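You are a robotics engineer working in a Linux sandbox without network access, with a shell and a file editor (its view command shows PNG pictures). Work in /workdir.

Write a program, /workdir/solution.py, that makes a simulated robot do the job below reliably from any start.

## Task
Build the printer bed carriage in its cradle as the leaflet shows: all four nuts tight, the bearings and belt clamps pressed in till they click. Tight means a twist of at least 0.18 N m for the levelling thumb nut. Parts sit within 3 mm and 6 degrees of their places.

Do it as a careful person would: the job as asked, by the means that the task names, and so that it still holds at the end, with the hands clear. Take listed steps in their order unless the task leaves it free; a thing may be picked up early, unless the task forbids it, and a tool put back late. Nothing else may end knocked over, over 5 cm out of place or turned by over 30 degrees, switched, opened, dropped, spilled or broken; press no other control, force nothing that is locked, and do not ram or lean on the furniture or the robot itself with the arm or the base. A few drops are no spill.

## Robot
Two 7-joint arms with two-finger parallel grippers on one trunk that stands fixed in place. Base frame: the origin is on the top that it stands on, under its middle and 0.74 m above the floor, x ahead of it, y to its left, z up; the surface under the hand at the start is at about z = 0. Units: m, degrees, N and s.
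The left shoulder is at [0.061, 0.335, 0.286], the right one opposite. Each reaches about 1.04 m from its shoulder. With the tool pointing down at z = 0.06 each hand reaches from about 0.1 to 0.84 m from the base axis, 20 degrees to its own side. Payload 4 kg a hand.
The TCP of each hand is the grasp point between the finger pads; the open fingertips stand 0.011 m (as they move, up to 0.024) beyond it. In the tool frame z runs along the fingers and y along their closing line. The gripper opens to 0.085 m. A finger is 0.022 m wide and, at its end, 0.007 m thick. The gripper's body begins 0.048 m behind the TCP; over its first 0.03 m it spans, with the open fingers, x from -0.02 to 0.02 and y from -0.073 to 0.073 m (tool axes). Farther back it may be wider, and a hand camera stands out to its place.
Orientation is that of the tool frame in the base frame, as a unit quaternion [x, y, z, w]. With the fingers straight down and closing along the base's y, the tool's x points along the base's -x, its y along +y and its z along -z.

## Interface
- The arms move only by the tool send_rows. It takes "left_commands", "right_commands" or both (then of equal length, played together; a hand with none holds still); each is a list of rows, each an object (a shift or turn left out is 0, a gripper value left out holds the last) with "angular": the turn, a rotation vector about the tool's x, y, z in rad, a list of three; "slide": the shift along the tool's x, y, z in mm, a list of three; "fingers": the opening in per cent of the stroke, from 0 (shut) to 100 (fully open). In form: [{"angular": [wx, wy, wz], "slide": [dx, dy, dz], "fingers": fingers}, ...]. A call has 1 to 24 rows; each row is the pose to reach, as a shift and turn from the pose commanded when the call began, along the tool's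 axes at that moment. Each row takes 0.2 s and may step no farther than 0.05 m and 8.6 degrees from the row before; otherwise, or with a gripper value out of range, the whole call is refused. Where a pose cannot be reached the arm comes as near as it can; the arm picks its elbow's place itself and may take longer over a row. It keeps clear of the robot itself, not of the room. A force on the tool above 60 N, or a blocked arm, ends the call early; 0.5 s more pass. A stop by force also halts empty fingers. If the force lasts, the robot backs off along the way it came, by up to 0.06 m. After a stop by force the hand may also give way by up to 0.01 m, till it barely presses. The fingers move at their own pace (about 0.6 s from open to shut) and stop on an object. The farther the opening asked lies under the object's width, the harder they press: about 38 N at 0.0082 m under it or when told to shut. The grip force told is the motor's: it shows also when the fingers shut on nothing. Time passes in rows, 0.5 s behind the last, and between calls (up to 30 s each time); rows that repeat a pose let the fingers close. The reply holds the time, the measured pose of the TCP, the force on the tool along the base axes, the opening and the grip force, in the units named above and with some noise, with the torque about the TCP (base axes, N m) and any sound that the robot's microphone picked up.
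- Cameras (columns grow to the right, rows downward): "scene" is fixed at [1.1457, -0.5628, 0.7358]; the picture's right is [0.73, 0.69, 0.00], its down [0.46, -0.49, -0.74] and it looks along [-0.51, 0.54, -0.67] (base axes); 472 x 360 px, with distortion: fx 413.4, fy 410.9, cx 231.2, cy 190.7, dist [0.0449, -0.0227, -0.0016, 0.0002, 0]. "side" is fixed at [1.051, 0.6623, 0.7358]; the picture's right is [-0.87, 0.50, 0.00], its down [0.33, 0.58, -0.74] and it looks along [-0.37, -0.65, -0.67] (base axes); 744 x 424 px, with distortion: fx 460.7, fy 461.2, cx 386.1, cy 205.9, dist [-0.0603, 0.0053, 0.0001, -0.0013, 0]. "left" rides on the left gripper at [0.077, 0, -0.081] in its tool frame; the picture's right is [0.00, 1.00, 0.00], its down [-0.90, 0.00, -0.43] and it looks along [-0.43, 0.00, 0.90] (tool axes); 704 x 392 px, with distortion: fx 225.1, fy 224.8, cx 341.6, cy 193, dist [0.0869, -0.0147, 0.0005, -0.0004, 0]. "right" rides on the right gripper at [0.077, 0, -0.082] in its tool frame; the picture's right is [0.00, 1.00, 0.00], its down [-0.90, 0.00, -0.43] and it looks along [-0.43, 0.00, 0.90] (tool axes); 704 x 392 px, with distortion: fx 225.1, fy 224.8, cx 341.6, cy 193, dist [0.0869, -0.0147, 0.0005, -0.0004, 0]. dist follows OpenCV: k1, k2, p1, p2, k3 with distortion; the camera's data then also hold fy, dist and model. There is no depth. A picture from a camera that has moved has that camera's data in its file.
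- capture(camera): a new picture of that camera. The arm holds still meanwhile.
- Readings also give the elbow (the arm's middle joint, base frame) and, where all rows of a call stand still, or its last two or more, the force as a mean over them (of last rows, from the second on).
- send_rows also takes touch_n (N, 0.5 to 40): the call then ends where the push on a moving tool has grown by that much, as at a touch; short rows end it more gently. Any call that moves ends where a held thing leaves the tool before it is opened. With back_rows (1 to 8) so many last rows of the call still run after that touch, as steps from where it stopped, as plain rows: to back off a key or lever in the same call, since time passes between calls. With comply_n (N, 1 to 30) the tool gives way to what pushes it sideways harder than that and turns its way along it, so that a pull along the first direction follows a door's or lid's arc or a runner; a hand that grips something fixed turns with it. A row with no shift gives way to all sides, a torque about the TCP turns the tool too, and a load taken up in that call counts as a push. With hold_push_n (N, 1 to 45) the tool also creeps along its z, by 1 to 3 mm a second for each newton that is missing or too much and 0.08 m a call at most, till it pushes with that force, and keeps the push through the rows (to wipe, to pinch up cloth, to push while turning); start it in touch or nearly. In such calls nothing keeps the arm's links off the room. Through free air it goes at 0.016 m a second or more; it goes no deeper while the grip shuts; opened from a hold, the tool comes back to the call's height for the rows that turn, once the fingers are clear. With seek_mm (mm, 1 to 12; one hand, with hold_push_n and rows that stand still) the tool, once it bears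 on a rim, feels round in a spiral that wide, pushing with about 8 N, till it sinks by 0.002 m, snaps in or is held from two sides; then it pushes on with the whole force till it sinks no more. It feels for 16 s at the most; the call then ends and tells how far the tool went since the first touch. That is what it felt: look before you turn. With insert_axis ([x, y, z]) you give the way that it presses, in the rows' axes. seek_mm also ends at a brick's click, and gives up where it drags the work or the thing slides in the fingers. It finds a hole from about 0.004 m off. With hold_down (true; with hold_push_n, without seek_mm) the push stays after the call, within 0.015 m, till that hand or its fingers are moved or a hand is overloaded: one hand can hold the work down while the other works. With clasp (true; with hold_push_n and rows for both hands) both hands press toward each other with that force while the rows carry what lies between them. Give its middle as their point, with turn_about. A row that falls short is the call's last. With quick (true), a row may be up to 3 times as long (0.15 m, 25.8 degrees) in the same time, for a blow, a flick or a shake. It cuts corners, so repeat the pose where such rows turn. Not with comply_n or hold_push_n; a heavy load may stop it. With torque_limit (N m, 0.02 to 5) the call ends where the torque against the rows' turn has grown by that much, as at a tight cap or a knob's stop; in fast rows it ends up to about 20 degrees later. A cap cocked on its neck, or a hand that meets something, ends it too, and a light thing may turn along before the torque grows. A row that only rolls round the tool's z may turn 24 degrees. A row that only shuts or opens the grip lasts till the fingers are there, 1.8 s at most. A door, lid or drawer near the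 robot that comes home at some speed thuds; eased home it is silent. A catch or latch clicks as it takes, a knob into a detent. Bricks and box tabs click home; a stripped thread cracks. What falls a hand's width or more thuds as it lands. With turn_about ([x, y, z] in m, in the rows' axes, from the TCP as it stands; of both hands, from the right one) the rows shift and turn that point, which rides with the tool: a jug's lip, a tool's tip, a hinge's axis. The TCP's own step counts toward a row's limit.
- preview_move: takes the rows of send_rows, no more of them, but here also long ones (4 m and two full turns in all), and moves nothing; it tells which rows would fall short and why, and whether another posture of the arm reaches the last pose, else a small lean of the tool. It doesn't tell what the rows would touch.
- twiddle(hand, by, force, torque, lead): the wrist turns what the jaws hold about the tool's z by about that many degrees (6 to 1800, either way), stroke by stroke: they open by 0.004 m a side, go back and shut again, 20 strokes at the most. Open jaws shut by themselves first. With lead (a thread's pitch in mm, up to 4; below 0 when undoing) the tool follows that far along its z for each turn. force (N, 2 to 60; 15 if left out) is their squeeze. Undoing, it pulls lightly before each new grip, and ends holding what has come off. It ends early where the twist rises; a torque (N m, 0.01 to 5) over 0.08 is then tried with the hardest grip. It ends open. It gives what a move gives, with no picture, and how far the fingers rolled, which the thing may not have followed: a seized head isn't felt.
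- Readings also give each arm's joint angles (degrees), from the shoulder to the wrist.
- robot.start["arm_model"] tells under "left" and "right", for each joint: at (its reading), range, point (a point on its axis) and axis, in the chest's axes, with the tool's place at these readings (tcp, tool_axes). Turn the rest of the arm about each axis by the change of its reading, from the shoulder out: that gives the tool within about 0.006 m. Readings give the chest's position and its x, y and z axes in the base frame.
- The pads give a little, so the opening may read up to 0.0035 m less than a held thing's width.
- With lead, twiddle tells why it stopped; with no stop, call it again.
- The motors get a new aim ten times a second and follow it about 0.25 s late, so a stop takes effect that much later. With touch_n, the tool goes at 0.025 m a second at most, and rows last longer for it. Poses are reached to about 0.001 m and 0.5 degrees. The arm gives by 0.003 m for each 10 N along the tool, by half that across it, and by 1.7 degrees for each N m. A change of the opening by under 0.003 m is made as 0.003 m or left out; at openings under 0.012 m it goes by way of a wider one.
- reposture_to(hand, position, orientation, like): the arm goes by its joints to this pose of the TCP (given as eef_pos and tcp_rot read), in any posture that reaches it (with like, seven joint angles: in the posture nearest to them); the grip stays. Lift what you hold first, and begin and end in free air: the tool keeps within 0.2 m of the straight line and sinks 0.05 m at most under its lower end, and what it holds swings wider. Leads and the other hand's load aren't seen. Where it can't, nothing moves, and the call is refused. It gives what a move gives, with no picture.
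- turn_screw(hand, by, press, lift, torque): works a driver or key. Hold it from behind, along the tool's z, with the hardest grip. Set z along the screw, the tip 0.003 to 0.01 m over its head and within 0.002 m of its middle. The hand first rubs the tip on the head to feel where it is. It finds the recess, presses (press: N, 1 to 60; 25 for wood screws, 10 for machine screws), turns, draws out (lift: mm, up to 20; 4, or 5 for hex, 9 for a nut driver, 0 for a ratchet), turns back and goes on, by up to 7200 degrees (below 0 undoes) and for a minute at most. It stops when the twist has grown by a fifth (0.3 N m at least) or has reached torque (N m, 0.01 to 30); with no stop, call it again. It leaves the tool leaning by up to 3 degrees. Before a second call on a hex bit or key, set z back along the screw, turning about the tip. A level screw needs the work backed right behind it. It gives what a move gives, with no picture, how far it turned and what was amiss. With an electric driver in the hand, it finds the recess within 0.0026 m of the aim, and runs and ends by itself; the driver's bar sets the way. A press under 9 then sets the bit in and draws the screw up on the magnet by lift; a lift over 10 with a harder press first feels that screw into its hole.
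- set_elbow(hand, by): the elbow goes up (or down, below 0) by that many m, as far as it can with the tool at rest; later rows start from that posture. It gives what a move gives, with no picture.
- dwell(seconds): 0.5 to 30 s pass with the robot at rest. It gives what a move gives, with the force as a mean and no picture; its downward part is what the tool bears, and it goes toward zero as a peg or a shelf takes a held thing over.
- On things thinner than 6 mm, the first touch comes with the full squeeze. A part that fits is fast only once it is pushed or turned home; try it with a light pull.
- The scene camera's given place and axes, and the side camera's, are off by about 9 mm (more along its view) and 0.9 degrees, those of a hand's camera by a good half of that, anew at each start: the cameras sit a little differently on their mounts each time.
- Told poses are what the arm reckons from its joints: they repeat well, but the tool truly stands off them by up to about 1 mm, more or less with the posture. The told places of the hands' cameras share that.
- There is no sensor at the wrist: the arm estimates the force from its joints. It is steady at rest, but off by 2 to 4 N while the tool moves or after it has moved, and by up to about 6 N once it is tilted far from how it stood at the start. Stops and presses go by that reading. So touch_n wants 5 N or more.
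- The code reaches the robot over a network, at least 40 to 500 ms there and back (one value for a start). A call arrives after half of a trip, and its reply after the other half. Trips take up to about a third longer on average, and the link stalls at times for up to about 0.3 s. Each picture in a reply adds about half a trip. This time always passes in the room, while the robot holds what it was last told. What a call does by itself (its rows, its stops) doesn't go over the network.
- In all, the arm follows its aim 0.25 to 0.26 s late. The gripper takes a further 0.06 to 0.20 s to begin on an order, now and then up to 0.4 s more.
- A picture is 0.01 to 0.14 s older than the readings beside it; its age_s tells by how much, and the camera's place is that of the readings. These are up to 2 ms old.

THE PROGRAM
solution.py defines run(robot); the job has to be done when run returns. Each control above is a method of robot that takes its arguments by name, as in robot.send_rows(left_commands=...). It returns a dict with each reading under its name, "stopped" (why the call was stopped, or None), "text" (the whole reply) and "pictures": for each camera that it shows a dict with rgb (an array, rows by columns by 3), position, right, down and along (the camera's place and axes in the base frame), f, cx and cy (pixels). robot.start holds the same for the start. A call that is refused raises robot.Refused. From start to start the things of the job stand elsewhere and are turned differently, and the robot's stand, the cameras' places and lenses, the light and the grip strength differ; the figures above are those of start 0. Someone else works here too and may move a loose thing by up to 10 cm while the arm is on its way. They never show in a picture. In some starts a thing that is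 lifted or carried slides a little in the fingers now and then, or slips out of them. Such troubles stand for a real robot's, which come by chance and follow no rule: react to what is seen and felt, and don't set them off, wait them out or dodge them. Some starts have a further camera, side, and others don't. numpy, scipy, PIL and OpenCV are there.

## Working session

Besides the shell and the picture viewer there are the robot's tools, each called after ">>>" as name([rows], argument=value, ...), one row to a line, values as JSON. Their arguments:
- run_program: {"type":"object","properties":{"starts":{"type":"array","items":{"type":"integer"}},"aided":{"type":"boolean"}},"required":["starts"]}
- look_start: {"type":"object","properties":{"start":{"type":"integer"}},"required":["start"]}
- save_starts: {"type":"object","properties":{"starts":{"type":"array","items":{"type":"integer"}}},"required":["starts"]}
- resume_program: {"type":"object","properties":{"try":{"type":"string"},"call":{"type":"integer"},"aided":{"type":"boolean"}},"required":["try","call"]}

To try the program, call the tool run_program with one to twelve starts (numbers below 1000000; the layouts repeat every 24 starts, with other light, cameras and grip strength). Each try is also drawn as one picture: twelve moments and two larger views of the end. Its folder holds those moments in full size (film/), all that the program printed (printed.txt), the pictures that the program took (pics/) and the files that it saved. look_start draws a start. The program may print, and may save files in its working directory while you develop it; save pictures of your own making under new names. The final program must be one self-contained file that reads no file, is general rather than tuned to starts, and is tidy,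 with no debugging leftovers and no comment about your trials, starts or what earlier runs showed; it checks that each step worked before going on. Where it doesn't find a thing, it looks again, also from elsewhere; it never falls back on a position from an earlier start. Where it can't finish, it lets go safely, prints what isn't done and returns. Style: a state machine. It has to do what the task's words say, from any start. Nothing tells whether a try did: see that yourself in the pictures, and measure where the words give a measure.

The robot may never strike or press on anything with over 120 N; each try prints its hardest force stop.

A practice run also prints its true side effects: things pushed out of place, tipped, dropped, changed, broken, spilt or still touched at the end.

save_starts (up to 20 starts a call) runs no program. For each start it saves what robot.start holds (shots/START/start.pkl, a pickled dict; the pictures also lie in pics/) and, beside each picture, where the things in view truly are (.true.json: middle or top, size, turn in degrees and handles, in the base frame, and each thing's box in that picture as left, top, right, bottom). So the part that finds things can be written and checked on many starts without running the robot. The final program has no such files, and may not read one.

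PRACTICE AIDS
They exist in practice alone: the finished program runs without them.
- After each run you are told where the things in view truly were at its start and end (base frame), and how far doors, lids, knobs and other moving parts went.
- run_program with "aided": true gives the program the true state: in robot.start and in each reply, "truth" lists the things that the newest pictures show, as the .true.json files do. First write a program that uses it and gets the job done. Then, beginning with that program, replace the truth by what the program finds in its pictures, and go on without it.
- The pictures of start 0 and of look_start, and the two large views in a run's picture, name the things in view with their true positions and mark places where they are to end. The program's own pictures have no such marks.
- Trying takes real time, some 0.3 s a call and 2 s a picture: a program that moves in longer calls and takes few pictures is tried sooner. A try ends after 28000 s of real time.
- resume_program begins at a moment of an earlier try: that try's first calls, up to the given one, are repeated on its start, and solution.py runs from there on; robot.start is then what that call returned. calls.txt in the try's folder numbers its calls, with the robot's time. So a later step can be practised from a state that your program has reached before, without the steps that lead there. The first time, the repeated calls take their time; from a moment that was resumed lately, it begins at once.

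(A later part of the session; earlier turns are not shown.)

```bash
cd /workdir && sed -n 80,560p solution.py
```

```text
    blend[:3, 3] = first[:3, 3] + share * (second[:3, 3] - first[:3, 3])
    return blend


def raised(matrix, height):
    return shift(z=height) @ matrix


def pointing(heading, lean):
    """The tool pointing down, its camera toward the heading and its fingers leaning that way."""
    return spin(Z, heading) @ spin(Y, -lean) @ spin(X, np.pi)


def block(x0, x1, y0, y1, z0, z1):
    """Corners of a box drawn in millimetres."""
    return np.array(list(product((x0, x1), (y0, y1), (z0, z1)))) * MM


def rod(x, y, z0, z1, radius, sides=24):
    """Corners of an upright cylinder drawn in millimetres."""
    angles = np.arange(sides) * 2 * np.pi / sides
    return np.array([(x + radius * np.cos(a), y + radius * np.sin(a), z) for z in (z0, z1) for a in angles]) * MM


def covers(place, solids, point, margin=0.0):
    """Whether a point lies over or under the outline box of some solids."""
    corners, local = np.vstack(solids)[:, :2], carry(inverse(place), point)[:2]
    return bool((local >= corners.min(0) - margin).all() and (local <= corners.max(0) + margin).all())


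def balls_of(solids):
    """Points all over the outline boxes of some solids, as balls of no size."""
    points = [np.array(list(product(*(np.linspace(low, high, int((high - low) / 0.014) + 2)
                                      for low, high in zip(solid.min(0), solid.max(0)))))) for solid in solids]
    return np.pad(np.vstack(points), ((0, 0), (0, 1)))


def moved_balls(matrix, balls):
    return np.column_stack([carry(matrix, balls[:, :3]), balls[:, 3]])


def lowest(balls):
    return (balls[:, 2] - balls[:, 3]).min()


class Obstacles:
    """Boxes and balls that the arm has to keep off."""

    def __init__(self):
        self.frames, self.halves = [], []
        self.balls = np.zeros((0, 4))

    def add(self, place, solids):
        for solid in solids:
            low, high = solid.min(0), solid.max(0)
            self.frames.append(inverse(place @ pose((low + high) / 2))[:3])
            self.halves.append((high - low) / 2)

    def add_balls(self, balls):
        self.balls = np.vstack([self.balls, balls])

    def gaps(self, balls):
        """For each of these balls (x, y, z, radius), the gap to the nearest obstacle."""
        centres = balls[:, :3]
        frames = np.array(self.frames)
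        beyond = np.abs(centres @ frames[:, :, :3].transpose(0, 2, 1) + frames[:, None, :, 3])
        beyond -= np.array(self.halves)[:, None]
        to_boxes = norm(np.maximum(beyond, 0)) + np.minimum(beyond.max(-1), 0)
        to_balls = norm(centres - self.balls[:, None, :3]) - self.balls[:, 3:]
        return np.vstack([to_boxes, to_balls]).min(0) - balls[:, 3]

    def clearance(self, balls):
        """The least gap between any of these balls and the obstacles or the bench."""
        return min(self.gaps(balls).min(), lowest(balls))


# ---------------------------------------------------------------- the robot's build

STROKE = 0.085
PAD_HALF_WIDTH = 0.011
PAD_THICKNESS = 0.007
CAMERA_AT = np.array([0.077, 0.0, -0.081])
CAMERA_LOOKS = np.array([-0.43, 0.0, 0.903])
CAMERA_DOWN = np.array([-0.903, 0.0, -0.43])
HAND_BALLS = np.array([(0, 22, -69, 21), (0, -22, -69, 21), (0, 0, -105, 39), (0, 0, -140, 43), (0, 0, -180, 48),
                       (0, 0, -225, 52), (0, 0, -268, 58), (0, 0, -310, 68), (82, 0, -92, 30),
                       (50, 0, -120, 24), (50, 0, -168, 34),
                       *product((-45,), (-17, 0, 17), (-92, -107, -122), (13,))]) * MM
TRUNK = [block(-85, 85, -85, 85, 0, 130), block(-60, 60, -60, 60, 0, 900)]

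# For each joint: the range that may be used and the range that is comfortable, in degrees.
JOINT_USABLE = np.array([(-165, 165), (-20, 110), (-1, 1), (17, 141), (-140, 140), (14, 112), (-163, 163)]) * DEG
JOINT_EASY = np.array([(-120, 120), (0, 80), (-1, 1), (45, 125), (-50, 50), (35, 95), (-100, 100)]) * DEG
JOINT_STRAIN = np.array([0.3, 1.0, 0.0, 12.0, 0.6, 7.0, 1.0])


def reach_of_fingers(opening):
    """How far the fingertips stand beyond the TCP; the pads swing on links as they shut."""
    link, open_offset = 0.05715, 0.0376
    offset = open_offset - (STROKE - opening) / 2
    return 0.0105 + np.sqrt(link ** 2 - offset ** 2) - np.sqrt(link ** 2 - open_offset ** 2)


def hand_balls(opening):
    """The hand as balls (x, y, z, radius) in the tool frame; the pads are a lattice of points."""
    tip, half = reach_of_fingers(opening), opening / 2
    finger = [(x, half + y, tip - z, 0.0) for x in np.linspace(-PAD_HALF_WIDTH, PAD_HALF_WIDTH, 6)
              for y in (0, PAD_THICKNESS / 2, PAD_THICKNESS) for z in (0, 0.005, 0.011, 0.018)]
    finger += [(0, half + 0.007, tip - 0.018, 0.007), (0, half + 0.009, tip - 0.032, 0.011),
               (0, half + 0.013, tip - 0.050, 0.017), (0, 0.5 * half + 0.031, -0.066, 0.021)]
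    finger = np.array(finger)
    return np.vstack([finger, finger * (1, -1, 1, 1), HAND_BALLS])


def finger_solids(opening):
    """The fingers as they hide things from the hand's camera, in the tool frame."""
    tip, half = reach_of_fingers(opening) / MM, opening / 2 / MM
    pad = block(-11, 11, half, half + 7, tip - 38, tip - 1)
    holder = np.vstack([block(-7, 7, half, half + 13, tip - 12, tip - 11),
                        block(-13, 13, half + 2, half + 20, tip - 50, tip - 42)])
    links = np.vstack([block(-19, 19, half + 2, half + 24, tip - 44, tip - 42), block(-20, 20, 8, 80, -62, -60),
                       block(-15, 15, half + 20, half + 44, tip - 56, tip - 48)])
    palm = block(-25, 25, 0, 40, -70, -51)
    return [solid * (1, side, 1) for solid in (pad, holder, links, palm) for side in (1, -1)]


class Kinematics:
    """One arm's joints, with a closed solution for the posture that has the elbow straight up."""

    def __init__(self, model, readings):
        chest = pose(readings["chest position"])
        chest[:3, :3] = np.array(readings["chest axes"]).T
        self.points = carry(chest, model["point"])
        self.axes = np.array(model["axis"]) @ chest[:3, :3].T
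        self.axes /= norm(self.axes)[:, None]
        self.tool = chest @ pose(model["tcp"], Rotation.from_matrix(np.array(model["tool_axes"]).T).as_rotvec())
        self.points, self.axes, self.tool = self.forward(-np.radians(model["at"]))
        self.signs = np.sign(self.axes[:, 1] + self.axes[:, 2])
        self.shoulder = np.append(self.points[0, :2], self.points[1, 2])
        self.upper_arm, self.forearm, self.hand = np.diff(np.append(self.points[1::2, 2], self.tool[2, 3]))

    def forward(self, joints):
        """Points on the joints, their axes and the tool's pose."""
        motion = np.eye(4)
        points, axes = [], []
        for point, axis, step in zip(self.points, self.axes,
                                     Rotation.from_rotvec(self.axes * joints[:, None]).as_matrix()):
            points.append(carry(motion, point))
            axes.append(motion[:3, :3] @ axis)
            motion[:3, 3] += motion[:3, :3] @ (point - step @ point)
            motion[:3, :3] = motion[:3, :3] @ step
        return np.array(points), np.array(axes), motion @ self.tool

    def solve(self, poses):
        """Joint angles and strain for each pose; the strain is infinite for a pose out of reach."""
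        poses = np.reshape(poses, (-1, 4, 4))
        wrist = poses[:, :3, 3] - self.hand * poses[:, :3, 2] - self.shoulder
        swing = np.arctan2(wrist[:, 1], wrist[:, 0])
        cosine = (norm(wrist) ** 2 - self.upper_arm ** 2 - self.forearm ** 2) / (2 * self.upper_arm * self.forearm)
        elbow = np.arccos(np.clip(cosine, -1, 1))
        lift = np.arctan2(norm(wrist[:, :2]), wrist[:, 2]) - np.arctan2(
            self.forearm * np.sin(elbow), self.upper_arm + self.forearm * np.cos(elbow))
        forearm = Rotation.from_euler("ZY", np.column_stack([swing, lift + elbow])).as_matrix()
        rest = forearm.transpose(0, 2, 1) @ poses[:, :3, :3] @ self.tool[:3, :3].T
        joints = np.column_stack([swing, lift, 0 * lift, elbow, np.arctan2(rest[:, 1, 2], rest[:, 0, 2]),
                                  np.arccos(np.clip(rest[:, 2, 2], -1, 1)), np.arctan2(rest[:, 2, 1], -rest[:, 2, 0])])
        strain = (joints - np.clip(joints, *JOINT_EASY.T)) ** 2 @ JOINT_STRAIN
        strain[(joints != np.clip(joints, *JOINT_USABLE.T)).any(1)] = np.inf
        return joints * self.signs, strain

    def link_balls(self, joints):
        """Upper arm and forearm as balls, and the tool's pose."""
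        points, _, tool = self.forward(joints)
        shoulder, elbow, wrist = points[1::2]
        centres = [shoulder + share * (elbow - shoulder) for share in np.linspace(0.3, 1, 6)]
        centres += [elbow + share * (wrist - elbow) for share in np.linspace(0.2, 0.8, 4)]
        return np.column_stack([centres, np.full(len(centres), 0.062)]), tool


# ---------------------------------------------------------------- pictures

class View:
    """A picture with its camera's pose; `screens` are solids in front of it, such as the fingers."""

    def __init__(self, picture, gains=np.ones(3)):
        self.rgb = picture["rgb"]
        self.balance(gains)
        axes = np.column_stack([picture["right"], picture["down"], picture["along"]])
        self.pose = pose(picture["position"], Rotation.from_matrix(axes).as_rotvec())
        self.focal = np.array([picture["f"], picture.get("fy", picture["f"])], float)
        self.centre = np.array([picture["cx"], picture["cy"]], float)
        self.distortion = np.array(picture.get("dist", np.zeros(5)), float)
        self.size = np.array(self.rgb.shape[1::-1])
        self.tool = None
        self.screens = []

    @property
    def eye(self):
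        return self.pose[:3, 3]

    def mount(self, mount):
        """Sets where the camera sits on the tool."""
        self.pose = self.tool @ mount

    def balance(self, gains):
        self.rgb = (self.rgb * gains).astype(np.float32)
        self.maps = {}

    def map(self, colour):
        """How much each pixel has a colour; the last two maps are kept."""
        if colour not in self.maps:
            self.maps = dict([*list(self.maps.items())[-1:], (colour, colour(self.rgb).astype(np.float32))])
        return self.maps[colour]

    def flatten(self, points):
        """Where the points would show without the lens's distortion, per unit of focal length."""
        local = (np.asarray(points) - self.eye) @ self.pose[:3, :3]
        return local[..., :2] / np.maximum(local[..., 2:], 0.002)

    def project(self, points):
        flat = self.flatten(points)
        x, y = flat[..., 0], flat[..., 1]
        k1, k2, p1, p2, k3 = self.distortion
        square = np.minimum(x * x + y * y, 3.0)
        radial = 1 + square * (k1 + square * (k2 + square * k3))
        bent = np.stack([x * radial + 2 * p1 * x * y + p2 * (square + 2 * np.minimum(x * x, 3.0)),
                         y * radial + 2 * p2 * x * y + p1 * (square + 2 * np.minimum(y * y, 3.0))], -1)
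        return bent * self.focal + self.centre

    def meet(self, pixel, height):
        """Where the sight line through a pixel comes down to a height."""
        lens = np.array([(self.focal[0], 0, self.centre[0]), (0, self.focal[1], self.centre[1]), (0, 0, 1)])
        sight = self.pose[:3, :3] @ np.append(cv2.undistortPoints(np.array([[pixel]], float), lens, self.distortion), 1)
        return self.eye + sight * (height - self.eye[2]) / min(sight[2], -0.001)

    def inside(self, pixels, margin=0):
        return ((pixels >= margin) & (pixels <= self.size - 1 - margin)).all(-1)

    def shows(self, point, mask):
        pixel = self.project(point)
        return bool(self.inside(pixel) and mask[int(pixel[1]), int(pixel[0])])

    def paint(self, solids):
        """A mask of the pixels that these convex solids cover."""
        mask = np.zeros(self.rgb.shape[:2], np.uint8)
        for solid in solids:
            ring = solid[cv2.convexHull(self.flatten(solid).astype(np.float32), returnPoints=False)[:, 0]]
            shares = np.linspace(0, 1, 4, endpoint=False)[:, None]
            ring = (ring[:, None] + shares * (np.roll(ring, -1, 0) - ring)[:, None]).reshape(-1, 3)
            corners = np.clip(self.project(ring), -3000, 3000)
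            cv2.fillPoly(mask, [np.round(corners * 16).astype(np.int32)], 1, shift=4)
        return mask > 0

    def clear(self, screens=()):
        """A mask of the pixels that no screen hides."""
        return ~widen(self.paint([*self.screens, *screens]), 2)


class Chart:
    """A level grid over the bench, on which pictures are laid out as if seen from straight above."""

    def __init__(self, middle, half_size, cell, height):
        self.cell, self.height = cell, height
        self.origin = np.asarray(middle[:2]) - half_size
        xs, ys = (np.arange(int(2 * half / cell) + 1) * cell for half in np.broadcast_to(half_size, 2))
        self.points = np.stack(np.broadcast_arrays(self.origin[0] + xs[:, None], self.origin[1] + ys, height), -1)

    def overlay(self, views, colour, screens=()):
        """How much each cell has a colour, as a mean over the views that show it; steep and near views count most."""
        total, weights = 0.0, 1e-6
        for view in views:
            pixels = view.project(self.points).astype(np.float32)
            shown = cv2.remap(view.clear(screens).astype(np.float32), pixels, None, cv2.INTER_NEAREST)
            weight = shown * (view.eye[2] / norm(self.points - view.eye) ** 2) ** 2
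            total = total + weight * cv2.remap(view.map(colour), pixels, None, cv2.INTER_LINEAR)
            weights = weights + weight
        return (total / weights).astype(np.float32)


def widen(mask, pixels):
    return cv2.dilate(mask.astype(np.uint8), np.ones((2 * pixels + 1, 2 * pixels + 1), np.uint8)) > 0


def soft(value, low, high):
    """0 at `low` and beyond, rising to 1 at `high` and beyond."""
    return np.clip((value - low) / (high - low), 0, 1)


# ---------------------------------------------------------------- fitting drawings to pictures

MOST_PIXELS_PER_MM = 3.5


def match(chart, evidence, wanted, unwanted, yaws, allowed=True):
    """The place where the evidence fills the wanted shapes and avoids the others; gives its pose and score."""
    half = int(max(norm(solid[:, :2]).max() for solid in wanted + unwanted) / chart.cell) + 1
    best = (np.eye(4), -np.inf)
    for yaw in yaws:
        masks = np.zeros((2, 2 * half + 1, 2 * half + 1), np.float32)
        for mask, solids in zip(masks, (wanted, unwanted)):
            for solid in solids:
                corners = carry(spin(Z, yaw), solid)[:, 1::-1] / chart.cell + half
                cv2.fillConvexPoly(mask, cv2.convexHull(np.round(corners * 16).astype(np.int32)), 1, shift=4)
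        masks[1] *= 1 - masks[0]
        kernel = masks[0] / masks[0].sum() - masks[1] / masks[1].sum()
        scores = cv2.filter2D(evidence, -1, kernel, borderType=cv2.BORDER_CONSTANT) * allowed
        cell = np.unravel_index(scores.argmax(), scores.shape)
        if scores[cell] > best[1]:
            best = (shift(*chart.points[cell][:2]) @ spin(Z, yaw), float(scores[cell]))
    return best


def outline(view, solids, screens, spacing=2.5):
    """Points on the visible outline of a group of convex solids, and the outward directions in the picture."""
    hulls = []
    for solid in [*solids, *screens]:
        flat = view.flatten(solid) * view.focal[0]
        order = cv2.convexHull(flat.astype(np.float32), returnPoints=False)[:, 0]
        sides = np.roll(flat[order], -1, 0) - flat[order]
        lengths = np.maximum(norm(sides), 1e-6)
        hulls.append((solid[order], flat[order], sides[:, ::-1] * (1, -1) / lengths[:, None], lengths))
    points, normals = [], []
    for index, (ring, _, outward, lengths) in enumerate(hulls[:len(solids)]):
        edges = np.roll(ring, -1, 0) - ring
        lengths = np.minimum(lengths, MOST_PIXELS_PER_MM * norm(edges) / MM + 1e-6)
        ends = np.cumsum(lengths)
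        along = np.arange(spacing / 2, ends[-1], max(spacing, ends[-1] / 400))
        side = np.searchsorted(ends, along)
        shares = 1 - (ends[side] - along) / lengths[side]
        samples = ring[side] + shares[:, None] * edges[side]
        probes = view.flatten(samples) * view.focal[0] + 1.5 * outward[side]
        keep = view.inside(view.project(samples), 6)
        for other, (_, corners, walls, _) in enumerate(hulls):
            if other != index:
                keep &= (probes @ walls.T - (corners * walls).sum(1)).max(1) > (1.0 if other < len(solids) else 2.5)
        points.append(samples[keep])
        normals.append(outward[side][keep])
    return np.vstack(points), np.vstack(normals)


def sample_across(image, pixels, normals, steps):
    """The image along short lines through the pixels, averaged over a narrow band."""
    lines = pixels[:, None] + steps[:, None] * normals[:, None]
    sideways = normals[:, None, ::-1] * (1, -1)
    return np.mean([cv2.remap(image, (lines + side * sideways).astype(np.float32), None, cv2.INTER_LINEAR,
                              borderMode=cv2.BORDER_REPLICATE) for side in (-0.8, 0, 0.8)], 0)


def find_edges(rgb, likeness, pixels, normals, reach):
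    """Where a colour ends along each normal, to a fraction of a pixel, and whether it clearly ends there."""
    steps = np.arange(-reach - 1.5, reach + 1.6, 0.5)
    profile = sample_across(likeness, pixels, normals, steps)
    drops = (profile[:, :-6] - profile[:, 6:]) * (1 - 0.25 * (steps[3:-3] / reach) ** 2)
    edges = pixels + steps[3:-3][drops.argmax(1), None] * normals
    found = drops.max(1) > 0.3
    window = np.arange(-2.25, 2.3, 0.5)
    for _ in range(2):
        colours = sample_across(rgb, edges, normals, window)
        inner, outer = colours[:, :1], colours[:, -1:]
        share = ((colours - outer) * (inner - outer)).sum(-1) / (((inner - outer) ** 2).sum(-1) + 1e-9)
        edges = edges + np.clip(0.5 * share.sum(1) - 2.5, -1, 1)[:, None] * normals
    return edges, found


def measure_outline(view, layers, place, reach, screens=()):
    """Pairs points of a drawing with the edges in the picture: points, normals, edges and how many were sought."""
    pairs, sought = [np.zeros((0, 7))], 0
    for layer in layers:
        points, normals = outline(view, placed(place, layer.solids),
                                  [*placed(place, layer.screens), *view.screens, *screens])
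        if len(points):
            edges, found = find_edges(view.rgb, view.map(layer.colour), view.project(points), normals, reach)
            pairs.append(np.hstack([carry(inverse(place), points), normals, edges])[found])
            sought += len(points)
    pairs = np.vstack(pairs)
    return pairs[:, :3], pairs[:, 3:5], pairs[:, 5:], sought


Layer = namedtuple("Layer", "colour solids screens", defaults=((),))
Fit = namedtuple("Fit", "pose support")


def fit(views, layers, guess, frame, spread, reaches=(6, 4, 2, 2), screens=()):
    """Moves a drawing till its outline lies on the edges in the pictures.

    `spread` tells how far the guess may be off along and about the axes of `frame`, in millimetres and degrees.
    The support is the share of the outline that ends up on an edge.
    """
    def moved(change):
        return frame @ pose(change[:3] * spread[:3] * MM, change[3:] * spread[3:] * DEG) @ inverse(frame) @ guess

    def misses(change):
        place = moved(change)
        return np.concatenate([((view.project(carry(place, points)) - edges) * normals).sum(1)
                               for view, (points, normals, edges, _) in zip(views, pairs)])

    change = np.zeros(6)
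    for reach in reaches:
        pairs = [measure_outline(view, layers, moved(change), reach, screens) for view in views]
        if sum(len(pair[0]) for pair in pairs) < 6:
            return Fit(guess, 0.0)
        for scale in (reach / 2, reach / 4, max(reach / 8, 0.5), max(reach / 8, 0.5)):
            miss = misses(change)
            slopes = np.column_stack([(misses(change + 0.01 * step) - miss) / 0.01 for step in np.eye(6)])
            weighted = slopes.T / (1 + (miss / scale) ** 2)
            change = change - np.linalg.solve(weighted @ slopes + np.eye(6), weighted @ miss + change)
    return Fit(moved(change), (np.abs(misses(change)) < 1.0).sum() / sum(pair[3] for pair in pairs))


def resemblance(views, layer, place, clear):
    """How well a colour fills the shape of a drawing and ends at its outline, from 0 to 1.

    `clear` holds for each view the mask of the pixels that nothing hides.
    """
    scores = []
    for view in views:
        corners = view.project(carry(place, np.vstack(layer.solids)))
        if view.inside(corners).mean() < 0.5:
            continue
        left, top = np.maximum(corners.min(0).astype(int) - 8, 0)
        right, bottom = corners.max(0).astype(int) + 9
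        window = np.s_[top:bottom, left:right]
        solids = placed(place, layer.solids)
        depth = norm(np.vstack(solids).mean(0) - view.eye)
        in_front = [screen for screen in placed(place, layer.screens) if norm(screen.mean(0) - view.eye) < depth]
        shape = view.paint(solids)[window] & ~view.paint(in_front)[window]
        likeness, shown = view.map(layer.colour)[window], clear[view][window]
        if (shape & shown).sum() > 0.5 * shape.sum():
            rim = widen(shape, int(np.clip(np.sqrt(shape.sum()) / 4, 2, 7))) & ~shape & shown
            scores.append(likeness[shape & shown].mean() - likeness[rim].sum() / max(rim.sum(), 1))
    return float(np.mean(scores or [0.0]))


def calibrate(views, mount, cradle):
    """Finds how a hand's camera sits on the tool from views of the cradle's mat; gives that and the cradle."""
    def unpack(values):
        return (mount @ pose(values[:3] * MM, values[3:6] * DEG),
                cradle @ pose((*values[6:8] * MM, 0), Z * values[8] * DEG))

    def misses(values):
        camera, place = unpack(values)
        for view in views:
            view.mount(camera)
        return np.concatenate([((view.project(carry(place, points)) - edges) * normals).sum(1) + values[9]
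                               for view, (points, normals, edges, _) in zip(views, pairs)] + [0.05 * values])

    values = np.zeros(10)
    for reach in (16, 10, 5, 3, 2):
        pairs = [measure_outline(view, MAT, unpack(values)[1], reach) for view in views]
        values = least_squares(misses, values, loss="soft_l1", f_scale=0.3).x
        support = (np.abs(misses(values)) < 0.8).sum() / (sum(pair[3] for pair in pairs) + 10)
    if support < 0.6:
        raise Trouble("the cradle's mat does not show clearly")
    return unpack(values)


# ---------------------------------------------------------------- colours

def tint(rgb):
    """Hue in degrees (-180 to 180), saturation and value."""
    hue, saturation, value = np.moveaxis(cv2.cvtColor(rgb, cv2.COLOR_RGB2HSV), -1, 0)
    return (hue + 180) % 360 - 180, saturation, value


def green(rgb):
    red, middle, blue = np.moveaxis(rgb, -1, 0)
    return soft((middle - red) / (middle + 20), 0.02, 0.16) * soft((middle - blue) / (middle + 20), -0.1, 0.0)


def crimson(rgb):
    hue, saturation, value = tint(rgb)
    return soft(hue, 11, 6) * soft(hue, -30, -20) * soft(saturation, 0.25, 0.4) * soft(value, 20, 40)


def orange(rgb):
    hue, saturation, value = tint(rgb)
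    return (soft(hue - 15 * saturation, 17.5, 13.5) * soft(hue, 4, 9) * soft(saturation, 0.25, 0.4)
            * soft(value, 20, 40))


def heater(rgb):
```

```bash
cd /workdir && sed -n 560,1050p solution.py
```

```text
def heater(rgb):
    hue, saturation, _ = tint(rgb)
    return soft(hue - 15 * saturation, 17.5, 13.5) * soft(hue, -20, -10) * soft(saturation, 0.18, 0.4)


def yellow(rgb):
    hue, saturation, _ = tint(cv2.GaussianBlur(rgb, (0, 0), 0.7))
    coils = soft(hue, 37.5, 41.5) * soft(hue, 70, 60) * soft(saturation, 0.45, 0.6)
    return cv2.morphologyEx(coils, cv2.MORPH_CLOSE, cv2.getStructuringElement(cv2.MORPH_ELLIPSE, (9, 9)))


def grey(rgb):
    red, middle, blue = np.moveaxis(rgb, -1, 0)
    return soft((red - blue) / (red + 15), 0.3, 0.15) * soft((middle - red) / (middle + 20), 0.16, 0.08)


def dark(rgb):
    return grey(rgb) * soft(rgb[..., 0] / np.percentile(rgb[::4, ::4, 0], 75), 0.9, 0.7)


def pale(rgb):
    return grey(rgb) * soft(rgb[..., 0] / np.percentile(rgb[::4, ::4, 0], 75), 0.6, 0.9)


# ---------------------------------------------------------------- the bench

CORNERS = list(product((1, -1), repeat=2))
MAT_TOP = 0.010
STOPS = ([block(sx * 37, sx * 63, sy * 79, sy * 88, 0, 20) for sx, sy in CORNERS]
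         + [block(sx * 101, sx * 110, sy * 25, sy * 51, 0, 20) for sx, sy in CORNERS])
BOARD = block(-121, 121, -99, 99, 0, 10)
MAT = [Layer(green, [block(-100, 100, -78, 78, 9.9, 10)], STOPS)]

# Patches of the mat, of its board and of the bench, with their colours under neutral light.
SWATCHES = [([block(-95, 95, -72, 72, 9.9, 10)], (0.73, 1, 0.79)),
            ([block(-30, 30, side * 84, side * 94, 9.9, 10) for side in (1, -1)], (1.18, 1, 0.73)),
            ([block(-400, 400, side * 115, side * 170, 0, 0.1) for side in (1, -1)], (1.33, 1, 0.68))]

# The leaflet's frame is the middle of its foot line, with x toward the reader.
LEAFLET_STEPS = (0, 6, 14, 24, 40, 64, 96, 132, 172, 218, 268)
LEAFLET = [block(-195, -low / 2, -215, 215, low, high) for low, high in zip(LEAFLET_STEPS, LEAFLET_STEPS[1:])]

# The bench's frame is the cradle's middle, with x away from the robot. Stock stands behind the work,
# and other people's things beside it.
SURROUNDINGS = [block(-600, -365, -700, 700, 0, 100), block(-600, 250, 660, 1500, 0, 270)]
WORKPLACE = block(-370, 210, -550, 640, 0, 0)
OVERVIEW = [(0.03, 0.3, 0), (-0.18, 0.3, 0), (0.03, -0.3, 0), (-0.18, -0.3, 0)]
CLOSE_VIEWS = [(x, y * side, 0) for y in (0.46, 0.23, 0, -0.23, -0.46) for x, side in ((0.05, 1), (-0.2, 1))]
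LEAFLET_ANYWHERE = [solid * (1, 1.7, 1) - (0.27, 0, 0) for solid in LEAFLET]
UNKNOWN_BENCH = block(-1500, 1500, -1500, 1500, 0, 270)


# ---------------------------------------------------------------- the parts

Grasp = namedtuple("Grasp", "tool width cost")
LEANS = np.arange(-37.5, 46, 7.5) * DEG
HALF_TURN = [np.eye(4), spin(Z, np.pi)]
ANY_TURN = [spin(Z, angle) for angle in np.arange(0, 360, 15) * DEG]


@dataclass(eq=False)
class Kind:
    """A sort of part: how it looks, the room it takes, the ways it can lie, and how it may be held."""
    name: str
    count: int
    layers: list
    bulk: list
    rests: list
    symmetries: list
    grasps: list


def pinch(heading, lean, width, corner, cost=0.0):
    """A grasp with the lowest corner of the pads at `corner`: so far behind the part's axis, and so high."""
    side = 1 if lean >= 0 else -1
    tool = (spin(Z, heading * DEG) @ shift(-side * corner[0] * MM, 0, corner[1] * MM) @ pointing(0, lean)
            @ shift(side * PAD_HALF_WIDTH, 0, -reach_of_fingers(width * MM)))
    return Grasp(tool, width * MM, cost + 0.8 * lean ** 2)


def top_grasps(heading, width, floor, cost=0.0):
    """Grasps from above at several leans, with the pads reaching down to a height.

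    Leaning back costs more, since it brings the camera low.
    """
    return [pinch(heading, lean, width, (11 * np.cos(lean) * (1 - abs(lean) / (50 * DEG)), floor),
                  cost + 1.5 * min(lean, 0) ** 2) for lean in LEANS]


def tipping_grasps(heading, width, half_depth):
    """Slanted grasps whose pads clear the bench both when the part lies and when it stands."""
    return [pinch(heading, side * lean, width, (22 * np.cos(lean) - half_depth + 2, 2), 0.6)
            for lean in np.arange(30, 66, 5) * DEG for side in (1, -1)]


def lying_grasps(lying, grasps):
    """Grasps that are drawn for a part as it lies, from either side, in the part's own frame."""
    return [grasp._replace(tool=inverse(lying) @ turn @ grasp.tool) for grasp in grasps for turn in HALF_TURN]


BED_TOP = 3
STUD_TOP = 34
STUDS = [(sx * 85, sy * 63) for sx, sy in ((1, 1), (-1, -1), (-1, 1), (1, -1))]
TERMINAL = block(-15.5, 15.5, -11, 11, BED_TOP, 18)
STUD_RODS = [rod(x, y, BED_TOP, STUD_TOP, 2.5, 8) for x, y in STUDS]
BED = Kind(
    "heated bed", 1,
    [Layer(heater, [block(-96.8, 96.8, -74.5, 74.5, 3.9, 4)], [TERMINAL, *STUD_RODS])],
    [block(-100, 100, -78, 78, 0, BED_TOP), TERMINAL, *STUD_RODS],
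    [np.eye(4)], HALF_TURN,
    top_grasps(0, 22, 6.5) + top_grasps(90, 31, 6.5))

SPRING_LENGTH = 20
COIL = rod(0, 0, 0, SPRING_LENGTH, 6)
COIL_LYING = shift(-0.01, 0, 0.006) @ spin(Y, 90 * DEG)
SPRING = Kind(
    "levelling spring", 4, [Layer(yellow, [COIL])], [COIL],
    [np.eye(4), COIL_LYING],
    ANY_TURN + [shift(z=SPRING_LENGTH * MM) @ spin(X, np.pi) @ turn for turn in ANY_TURN],
    top_grasps(0, 12, 7) + tipping_grasps(0, 12, 6) + lying_grasps(COIL_LYING, top_grasps(0, 12, 1.5)))

PLATE_TOP = 4
PLATE_ARMS = [carry(shift(x * MM, y * MM) @ spin(Z, np.arctan2(np.sign(y) * 0.466, np.sign(x))),
                    block(-50, 0, -8.2, 8.2, 0, PLATE_TOP)) for x, y in STUDS]
PLATE_BODY = [block(-45.5, 45.5, -59.5, 59.5, 0, PLATE_TOP), *PLATE_ARMS,
              *(rod(x, y, 0, PLATE_TOP, 12.5) for x, y in STUDS)]
PLATE_FITTINGS = ([block(-33.5, 33.5, -9.6, 9.6, PLATE_TOP, 13), block(-12, 12, -9.5, 9.5, PLATE_TOP, 15)]
                  + [block(-25, 25, y - 5.6, y + 5.6, PLATE_TOP, 7) for y in (44, -44)]
                  + [block(sx * 24.5, sx * 27, sy * 33, sy * 55, PLATE_TOP, 12.7) for sx, sy in CORNERS]
                  + [block(sx * 14.5, sx * 24.5, y + sy * 8.2, y + sy * 11.3, PLATE_TOP, 18)
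                     for sx, sy in CORNERS for y in (44, -44)])
PLATE = Kind(
    "carriage plate", 1,
    [Layer(dark, PLATE_BODY, PLATE_FITTINGS), Layer(green, PLATE_FITTINGS)], PLATE_BODY + PLATE_FITTINGS,
    [np.eye(4)], HALF_TURN,
    top_grasps(0, 19, PLATE_TOP + 2) + top_grasps(90, 67, PLATE_TOP + 2))

# The nut goes on with its brass hub down.
WHEEL = rod(0, 0, 3, 13, 15.5)
HUB = rod(0, 0, 0, 3, 7.8)
NUT_FLIPPED = shift(z=0.013) @ spin(X, np.pi)
NUT_ON_EDGE = shift(-0.008, 0, 0.0153) @ spin(Y, 90 * DEG)
TURNING_GRASPS = top_grasps(0, 31, 2.5)
NUT = Kind(
    "thumb nut", 4, [Layer(crimson, [WHEEL], [HUB])], [WHEEL, HUB],
    [np.eye(4), NUT_FLIPPED, NUT_ON_EDGE], ANY_TURN,
    TURNING_GRASPS + tipping_grasps(0, 31, 15.3) + lying_grasps(NUT_FLIPPED, tipping_grasps(0, 31, 15.3))[::2])

# The bearing's frame is its middle, with x along its bore. Only its top looks grey: the rest mirrors the bench.
SLEEVE = carry(spin(Y, 90 * DEG), rod(0, 0, -22.5, 22.5, 7.5))
SHINE = np.vstack([SLEEVE[SLEEVE[:, 2] > 4.5 * MM], carry(spin(Y, 90 * DEG), rod(-1.7, 0, -14, 14, 5.8))])
BEARING = Kind(
    "linear bearing", 2, [Layer(grey, [SHINE])], [SLEEVE],
    [shift(z=0.0075)], HALF_TURN,
    top_grasps(0, 15, -5) + top_grasps(90, 45, -0.5, cost=0.5)
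    + [grasp._replace(tool=shift(off_centre) @ grasp.tool) for grasp in top_grasps(0, 15, -2.5, cost=2.5)[1::2]
       for off_centre in (-0.018, 0.018)])
BRIGHT_BEARING = replace(BEARING, layers=[Layer(pale, [SHINE])])

# The clamp's frame is the end of its tongue, with z toward its head.
CLAMP_SHAPE = [block(-7, 7, -6, 6, 0, 10), block(-9, 9, -8, 8, 10, 20)]
CLAMP_LYING = shift(0, 0.01, 0.008) @ spin(X, 90 * DEG)
CLAMP_UPENDED = shift(z=0.02) @ spin(X, np.pi)
CLAMP = Kind(
    "belt clamp", 2, [Layer(orange, CLAMP_SHAPE)], CLAMP_SHAPE,
    [CLAMP_LYING, np.eye(4), CLAMP_UPENDED], HALF_TURN,
    top_grasps(90, 18, 12.5) + top_grasps(0, 16, 12.5) + tipping_grasps(90, 18, 8)
    + lying_grasps(CLAMP_LYING, top_grasps(90, 18, 2) + top_grasps(0, 20, 2, cost=0.5)
                   + top_grasps(90, 18, 11.2, cost=1.0))
    + lying_grasps(CLAMP_UPENDED, top_grasps(90, 18, 2)[::2] + tipping_grasps(90, 18, 8)[::3]))

TRAY = block(-30, 30, -40, 40, 7.9, 8)
REST = Kind("bearing rest", 1, [Layer(grey, [TRAY])], [block(-30, 30, -40, 40, 0, 12)], [np.eye(4)], HALF_TURN, [])

FLAT = (BED, PLATE, REST)
SMALL = (SPRING, NUT, BEARING, CLAMP)

# Parts whose colours are much like the assembly's, and where on it they can still be made out.
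SHOWS_UPON = ((BEARING, BED), (BEARING, PLATE), (CLAMP, PLATE))

# The leaflet's steps, in order: the seats of each kind in the frame of its base (None for the cradle),
# and how far over its seat a part meets the rim of its way in.
Fitting = namedtuple("Fitting", "base seats depth")
STACK = (BED_TOP + SPRING_LENGTH) * MM
NUT_ENTRY = 0.0045
ASSEMBLY = {
    BED: Fitting(None, [shift(z=MAT_TOP)], 0.010),
    SPRING: Fitting(BED, [shift(x * MM, y * MM, BED_TOP * MM) for x, y in STUDS], 0.031),
    PLATE: Fitting(BED, [shift(z=STACK)], 0.011),
    NUT: Fitting(BED, [shift(x * MM, y * MM, STACK + PLATE_TOP * MM + NUT_ENTRY) for x, y in STUDS], 0.0025),
    BEARING: Fitting(PLATE, [shift(0, side * 0.044, 0.0145) for side in (1, -1)], 0.007),
    CLAMP: Fitting(PLATE, [shift(side * 0.023, 0, PLATE_TOP * MM) for side in (1, -1)], 0.009)}


# ---------------------------------------------------------------- finding things

# How far a pose may be off, in millimetres and degrees along and about level axes.
ON_THE_BENCH = np.array([4, 4, 0.01, 0.01, 0.01, 8])
ASKEW = np.array([6, 6, 8, 5, 5, 8])
LEANING = np.array([4, 4, 4, 12, 12, 12])
Find = namedtuple("Find", "score pose")


@dataclass(eq=False)
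class Part:
    """A part is `fitted` once it is in its seat, and `fast` once nothing is left to do on it."""
    kind: Kind
    pose: np.ndarray
    fitted: bool = False
    fast: bool = False

    @property
    def middle(self):
        return carry(self.pose, middle_of(self.kind.bulk))

    @property
    def solids(self):
        return placed(self.pose, self.kind.bulk)

    @property
    def bottom(self):
        return np.vstack(self.solids)[:, 2].min()

    @property
    def looks(self):
        """The kind to look for: on the grey plate, a bearing stands out only by its brightness."""
        return BRIGHT_BEARING if self.kind is BEARING and self.bottom > MAT_TOP + STACK else self.kind

    @property
    def level(self):
        return any(self.pose[2, :3] @ rest[2, :3] > np.cos(4 * DEG) for rest in self.kind.rests)


def middle_of(solids):
    corners = np.vstack(solids)
    return (corners.min(0) + corners.max(0)) / 2


def surround(solids, margin):
    """A flat box round some solids, with a margin in millimetres."""
    x, y, _ = np.abs(np.vstack(solids)).max(0) / MM + margin
    return block(-x, x, -y, y, 0, 0)


def colour_gains(views, cradle):
    """The gains that take a camera's colour cast out of its pictures."""
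    casts = []
    for solids, neutral in SWATCHES:
        seen = np.median(np.vstack([view.rgb[view.paint(placed(cradle, solids)) & view.clear()] for view in views]), 0)
        casts.append(np.log(seen / seen[1] / neutral))
    return np.exp(-np.mean(casts, 0))


def find_cradle(views, near=None):
    if near is None:
        chart, yaws = Chart((0.3, 0.0), np.array([0.8, 1.2]), 0.005, MAT_TOP), np.arange(0, 180, 6) * DEG
    else:
        chart, yaws = Chart(near[:2, 3], 0.2, 0.002, MAT_TOP), yaw_of(near) + np.arange(-12, 13) * DEG
    place, score = match(chart, chart.overlay(views, green), MAT[0].solids, [BOARD], yaws)
    if score < 0.45:
        raise Trouble("the cradle is not in sight")
    return place


def find_leaflet(views, bench):
    chart = Chart(carry(bench, (-0.3, 0, 0)), np.array([0.16, 0.6]), 0.002, 0.0)
    place, score = match(chart, chart.overlay(views, pale), [block(-14, 0, -210, 210, 0, 0)],
                         [block(0, 14, -210, 210, 0, 0), block(-14, 14, -300, 300, 0, 0)],
                         yaw_of(bench) + np.arange(-20, 21) * DEG)
    return place if score > 0.5 else None


def best_views(views, point, count):
    """The nearest views that have a point well inside the picture."""
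    showing = [view for view in views if view.inside(view.project(point), 12)]
    return sorted(showing, key=lambda view: norm(view.eye - point))[:count]


def find_flat(kind, views, bench, screens):
    """The pose of a large flat part, or None. It lies on the bench, unless it fits clearly better higher up."""
    layer = kind.layers[0]
    best, least = None, 0.4
    for height, spread in ((0, ON_THE_BENCH), (0.006, ASKEW), (0.02, ASKEW), (0.034, ASKEW)):
        chart = Chart(carry(bench, middle_of([WORKPLACE])), np.ptp(WORKPLACE, axis=0)[:2] / 2 + 0.04, 0.003,
                      height + 0.004)
        guess, score = match(chart, chart.overlay(views, layer.colour, screens), layer.solids,
                             [surround(layer.solids, 12)], np.arange(0, 180, 3) * DEG)
        if score > 0.35:
            guess = raised(guess, height)
            found = fit(best_views(views, guess[:3, 3], 3), kind.layers, guess, guess, spread, (8, 6, 4, 2, 2), screens)
            rise = max((carry(found.pose, solid) - solid)[:, 2].max() for solid in layer.solids)
            if found.support > least and (height == 0 or rise > 0.005):
                best, least = found.pose, found.support + (0.08 if height == 0 else 0)
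    return best


def spots(kind, view, clear, floor):
    """The pixels in the middle of the spots that have the colour and the size of a small part."""
    layer = kind.layers[0]
    _, _, stats, pixels = cv2.connectedComponentsWithStats(((view.map(layer.colour) > 0.5) & clear).astype(np.uint8))
    for area, pixel in zip(stats[1:, cv2.CC_STAT_AREA], pixels[1:]):
        point = view.meet(pixel, 0.01)
        if area > 20 and floor(point) is not None:
            if 0.3 < area / max(view.paint(placed(shift(*point[:2]) @ kind.rests[0], layer.solids)).sum(), 1) < 2.8:
                yield point, pixel


def best_first(finds):
    return sorted(finds, key=lambda find: -find.score)


def centre_of(kind):
    """The middle of what shows of a small part."""
    return np.vstack(kind.layers[0].solids).mean(0)


def best_fit(kind, views, guesses, spread, screens):
    """Fits the likeliest of some guesses at the pose of a small part, and gives the best."""
    layer, clear = kind.layers[0], {view: view.clear(screens) for view in views}
    guesses = best_first(Find(resemblance(views[:2], layer, guess, clear), guess) for guess in guesses)
    if guesses[0].score < 0.3:
        return guesses[0]
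    fits = [fit(views, kind.layers, guess, pose(carry(guess, centre_of(kind))), spread, (4, 3, 2), screens).pose
            for _, guess in guesses[:6]]
    return best_first(Find(resemblance(views, layer, place, clear), place) for place in fits)[0]


def find_small(kind, views, screens, floor):
    """The small parts of a kind that lie level, the likeliest first.

    `floor` tells the height of what lies at a point, or None where no part is looked for.
    """
    middle = centre_of(kind)
    clear = {view: view.clear(screens) for view in views}
    sightings = [(view, point, pixel) for view in views for point, pixel in spots(kind, view, clear[view], floor)]
    found = []
    for view, point, pixel in sorted(sightings, key=lambda sighting: norm(sighting[0].eye - sighting[1])):
        if any(score > 0.75 and norm((carry(place, middle) - point)[:2]) < 0.016 for score, place in found):
            continue
        near = [view, *best_views([other for other in views if other is not view and other.shows(point, clear[other])],
                                  point, 2)]
        guesses = []
        for rest, turn in product(kind.rests, ANY_TURN):
            turned = shift(z=floor(point)) @ turn @ rest
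            centre = carry(turned, middle)
            guesses.append(pose(view.meet(pixel, centre[2]) - centre) @ turned)
        found.append(best_fit(kind, near, guesses, ON_THE_BENCH, screens))
    distinct = []
    for find in best_first(found):
        if find.score > 0.45 and all(norm(carry(find.pose - other.pose, middle)) > 0.014 for other in distinct):
            distinct.append(find)
    return distinct


def find_upon(kind, views, screens, base):
    """The likeliest place of a small part that has fallen onto the bed or the plate."""
    sheet = base.kind.bulk[0]
    lying = Part(kind, shift(z=carry(base.pose, sheet)[:, 2].max()) @ kind.rests[0])
    layer = lying.looks.layers[0]
    shape = placed(lying.pose, layer.solids)
    chart = Chart(base.middle, 0.13, 0.0015, np.vstack(shape)[:, 2].mean())
    over_sheet = (np.abs(carry(inverse(base.pose), chart.points)) < sheet.max(0))[..., :2].all(-1)
    place, score = match(chart, chart.overlay(views, layer.colour, screens(kind, lying.bottom)), shape,
                         [surround(shape, 5)], np.arange(0, 180, 10) * DEG, over_sheet)
    return Find(score, place @ lying.pose)


def find_leaning(kind, views, screens, floor, point):
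    """A small part near a point that may lie any way and at any height, going by close views from several sides."""
    lines = []
    for view in views:
        pixels = [pixel for _, pixel in spots(kind, view, view.clear(screens), floor)] or [view.project(point)]
        pixel = pixels[norm(pixels - view.project(point)).argmin()]
        lines.append(view.meet(pixel, np.arange(0, 0.07, MM)[:, None]))
    crossing = np.mean(lines, 0)[np.var(lines, 0).sum(1).argmin()]
    turns = [turn @ spin(Y, pitch * DEG) @ rest for rest in kind.rests for turn in ANY_TURN[::2]
             for pitch in (-40, -20, 0, 20, 40)]
    return best_fit(kind, views, [pose(crossing - carry(turn, centre_of(kind))) @ turn for turn in turns],
                    LEANING, screens)


# ---------------------------------------------------------------- moving an arm

class Arm:
    """Commands and readings of one arm; `aim` is the pose that the tool was last told to hold."""

    def __init__(self, station, hand):
        self.station, self.hand = station, hand
        start = station.robot.start
        self.kinematics = Kinematics(start["arm_model"][hand], start)
        self.mount = inverse(self.tool) @ View(start["pictures"][hand]).pose
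        self.aim = self.tool
        self.gains = np.ones(3)
        self.cradle = None
        self.load = np.zeros((0, 4))
        outward = np.sign(self.kinematics.shoulder[1]) * 35 * DEG
        self.parking = shift(*self.kinematics.shoulder[:2]) @ spin(Z, outward) @ shift(0.4, 0, 0.33) @ pointing(0, 0)

    def reading(self, name):
        return np.array(self.station.readings[f"{self.hand}_{name}"], float)

    @property
    def tool(self):
        return pose(self.reading("eef_pos"), Rotation.from_quat(self.reading("tcp_rot")).as_rotvec())

    @property
    def joints(self):
        return np.radians(self.reading("joint angles"))

    @property
    def opening(self):
        return float(np.clip(self.reading("width"), 0, STROKE))

    def balls(self, joints, hand):
        links, tool = self.kinematics.link_balls(joints)
        return np.vstack([links, moved_balls(tool, hand)])

    def hand_and_load(self):
        return np.vstack([hand_balls(self.opening), self.load])

    def capture(self):
        """A picture whose pose is reckoned from the tool's, so that both are off in the same way."""
        self.rest()
        return self.view_of(self.station.robot.capture(camera=self.hand)["pictures"][self.hand])

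    def view_of(self, picture):
        view = View(picture, self.gains)
        view.tool = self.tool
        view.mount(self.mount)
        view.screens = placed(view.tool, finger_solids(self.opening))
        return view

    def send(self, poses, fingers=None, **options):
        """One call through these poses; gives the reason for a stop, if any."""
        rows = []
        back = inverse(self.aim)
        for target, opening in zip(poses, np.broadcast_to(fingers, len(poses))):
            step = back @ target
            rows.append({"slide": (step[:3, 3] / MM).tolist(), "angular": turn_of(step).tolist()})
            if opening is not None:
                rows[-1]["fingers"] = float(np.clip(100 * opening / STROKE, 0, 100))
        stopped = self.station.call("send_rows", **{f"{self.hand}_commands": rows}, **options)["stopped"]
        self.aim = self.tool if stopped or "hold_push_n" in options else poses[-1]
        return stopped

    def follow(self, path, stride=0.035, **options):
        """Goes through the poses of a path, in rows that are short enough; gives the reason for a stop."""
        rows = [self.aim]
        for target in path:
            first, step = rows[-1], inverse(rows[-1]) @ target
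            count = int(max(norm(step[:3, 3]) / stride, norm(turn_of(step)) / (7.5 * DEG))) + 1
            rows += [between(first, target, (k + 1) / count) for k in range(count)]
        for index in range(1, len(rows), 24):
            stopped = self.send(rows[index:index + 24], **options)
            if stopped or not self.near(self.aim, 0.015):
                return stopped or "it fell short"
        return None

    def near(self, target, distance, angle=np.pi):
        step = inverse(self.tool) @ target
        return norm(step[:3, 3]) <= distance and norm(turn_of(step)) <= angle

    def reckon(self):
        """Corrects the aim by the readings if the hand is free; after a push the aim is not well known."""
        if norm(self.reading("force")) < 9:
            self.aim = between(self.aim, self.tool, 0.35 if self.near(self.aim, 0.0015) else 1.0)

    def go(self, *path, stride=0.035, slack=1.0, **options):
        """Follows a path through free air."""
        stopped = self.follow(path, stride, **options)
        if not stopped and not self.near(path[-1], 0.005, 2 * DEG):
            self.rest()
        arrived = not stopped and self.near(path[-1], slack * 0.006, slack * 3 * DEG)
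        self.reckon()
        if not arrived:
            raise Trouble(f"the {self.hand} arm did not arrive: {stopped or 'it fell short'}")

    def settle(self, target):
        """Takes the tool exactly over a place. The joints stick in small steps, so each new try is from higher up."""
        self.go(target, stride=0.005, touch_n=12)
        for _ in range(4):
            if apart(self.tool, target) < 0.35 * MM and self.near(target, MM, 0.2 * DEG):
                break
            if self.tool[2, 3] > target[2, 3] + 1.5 * MM:
                raise Trouble(f"the {self.hand} hand bears on something")
            self.go(raised(target, 0.003), target)

    def set_fingers(self, opening):
        self.send([self.aim], fingers=opening)

    def rest(self, seconds=0.5):
```

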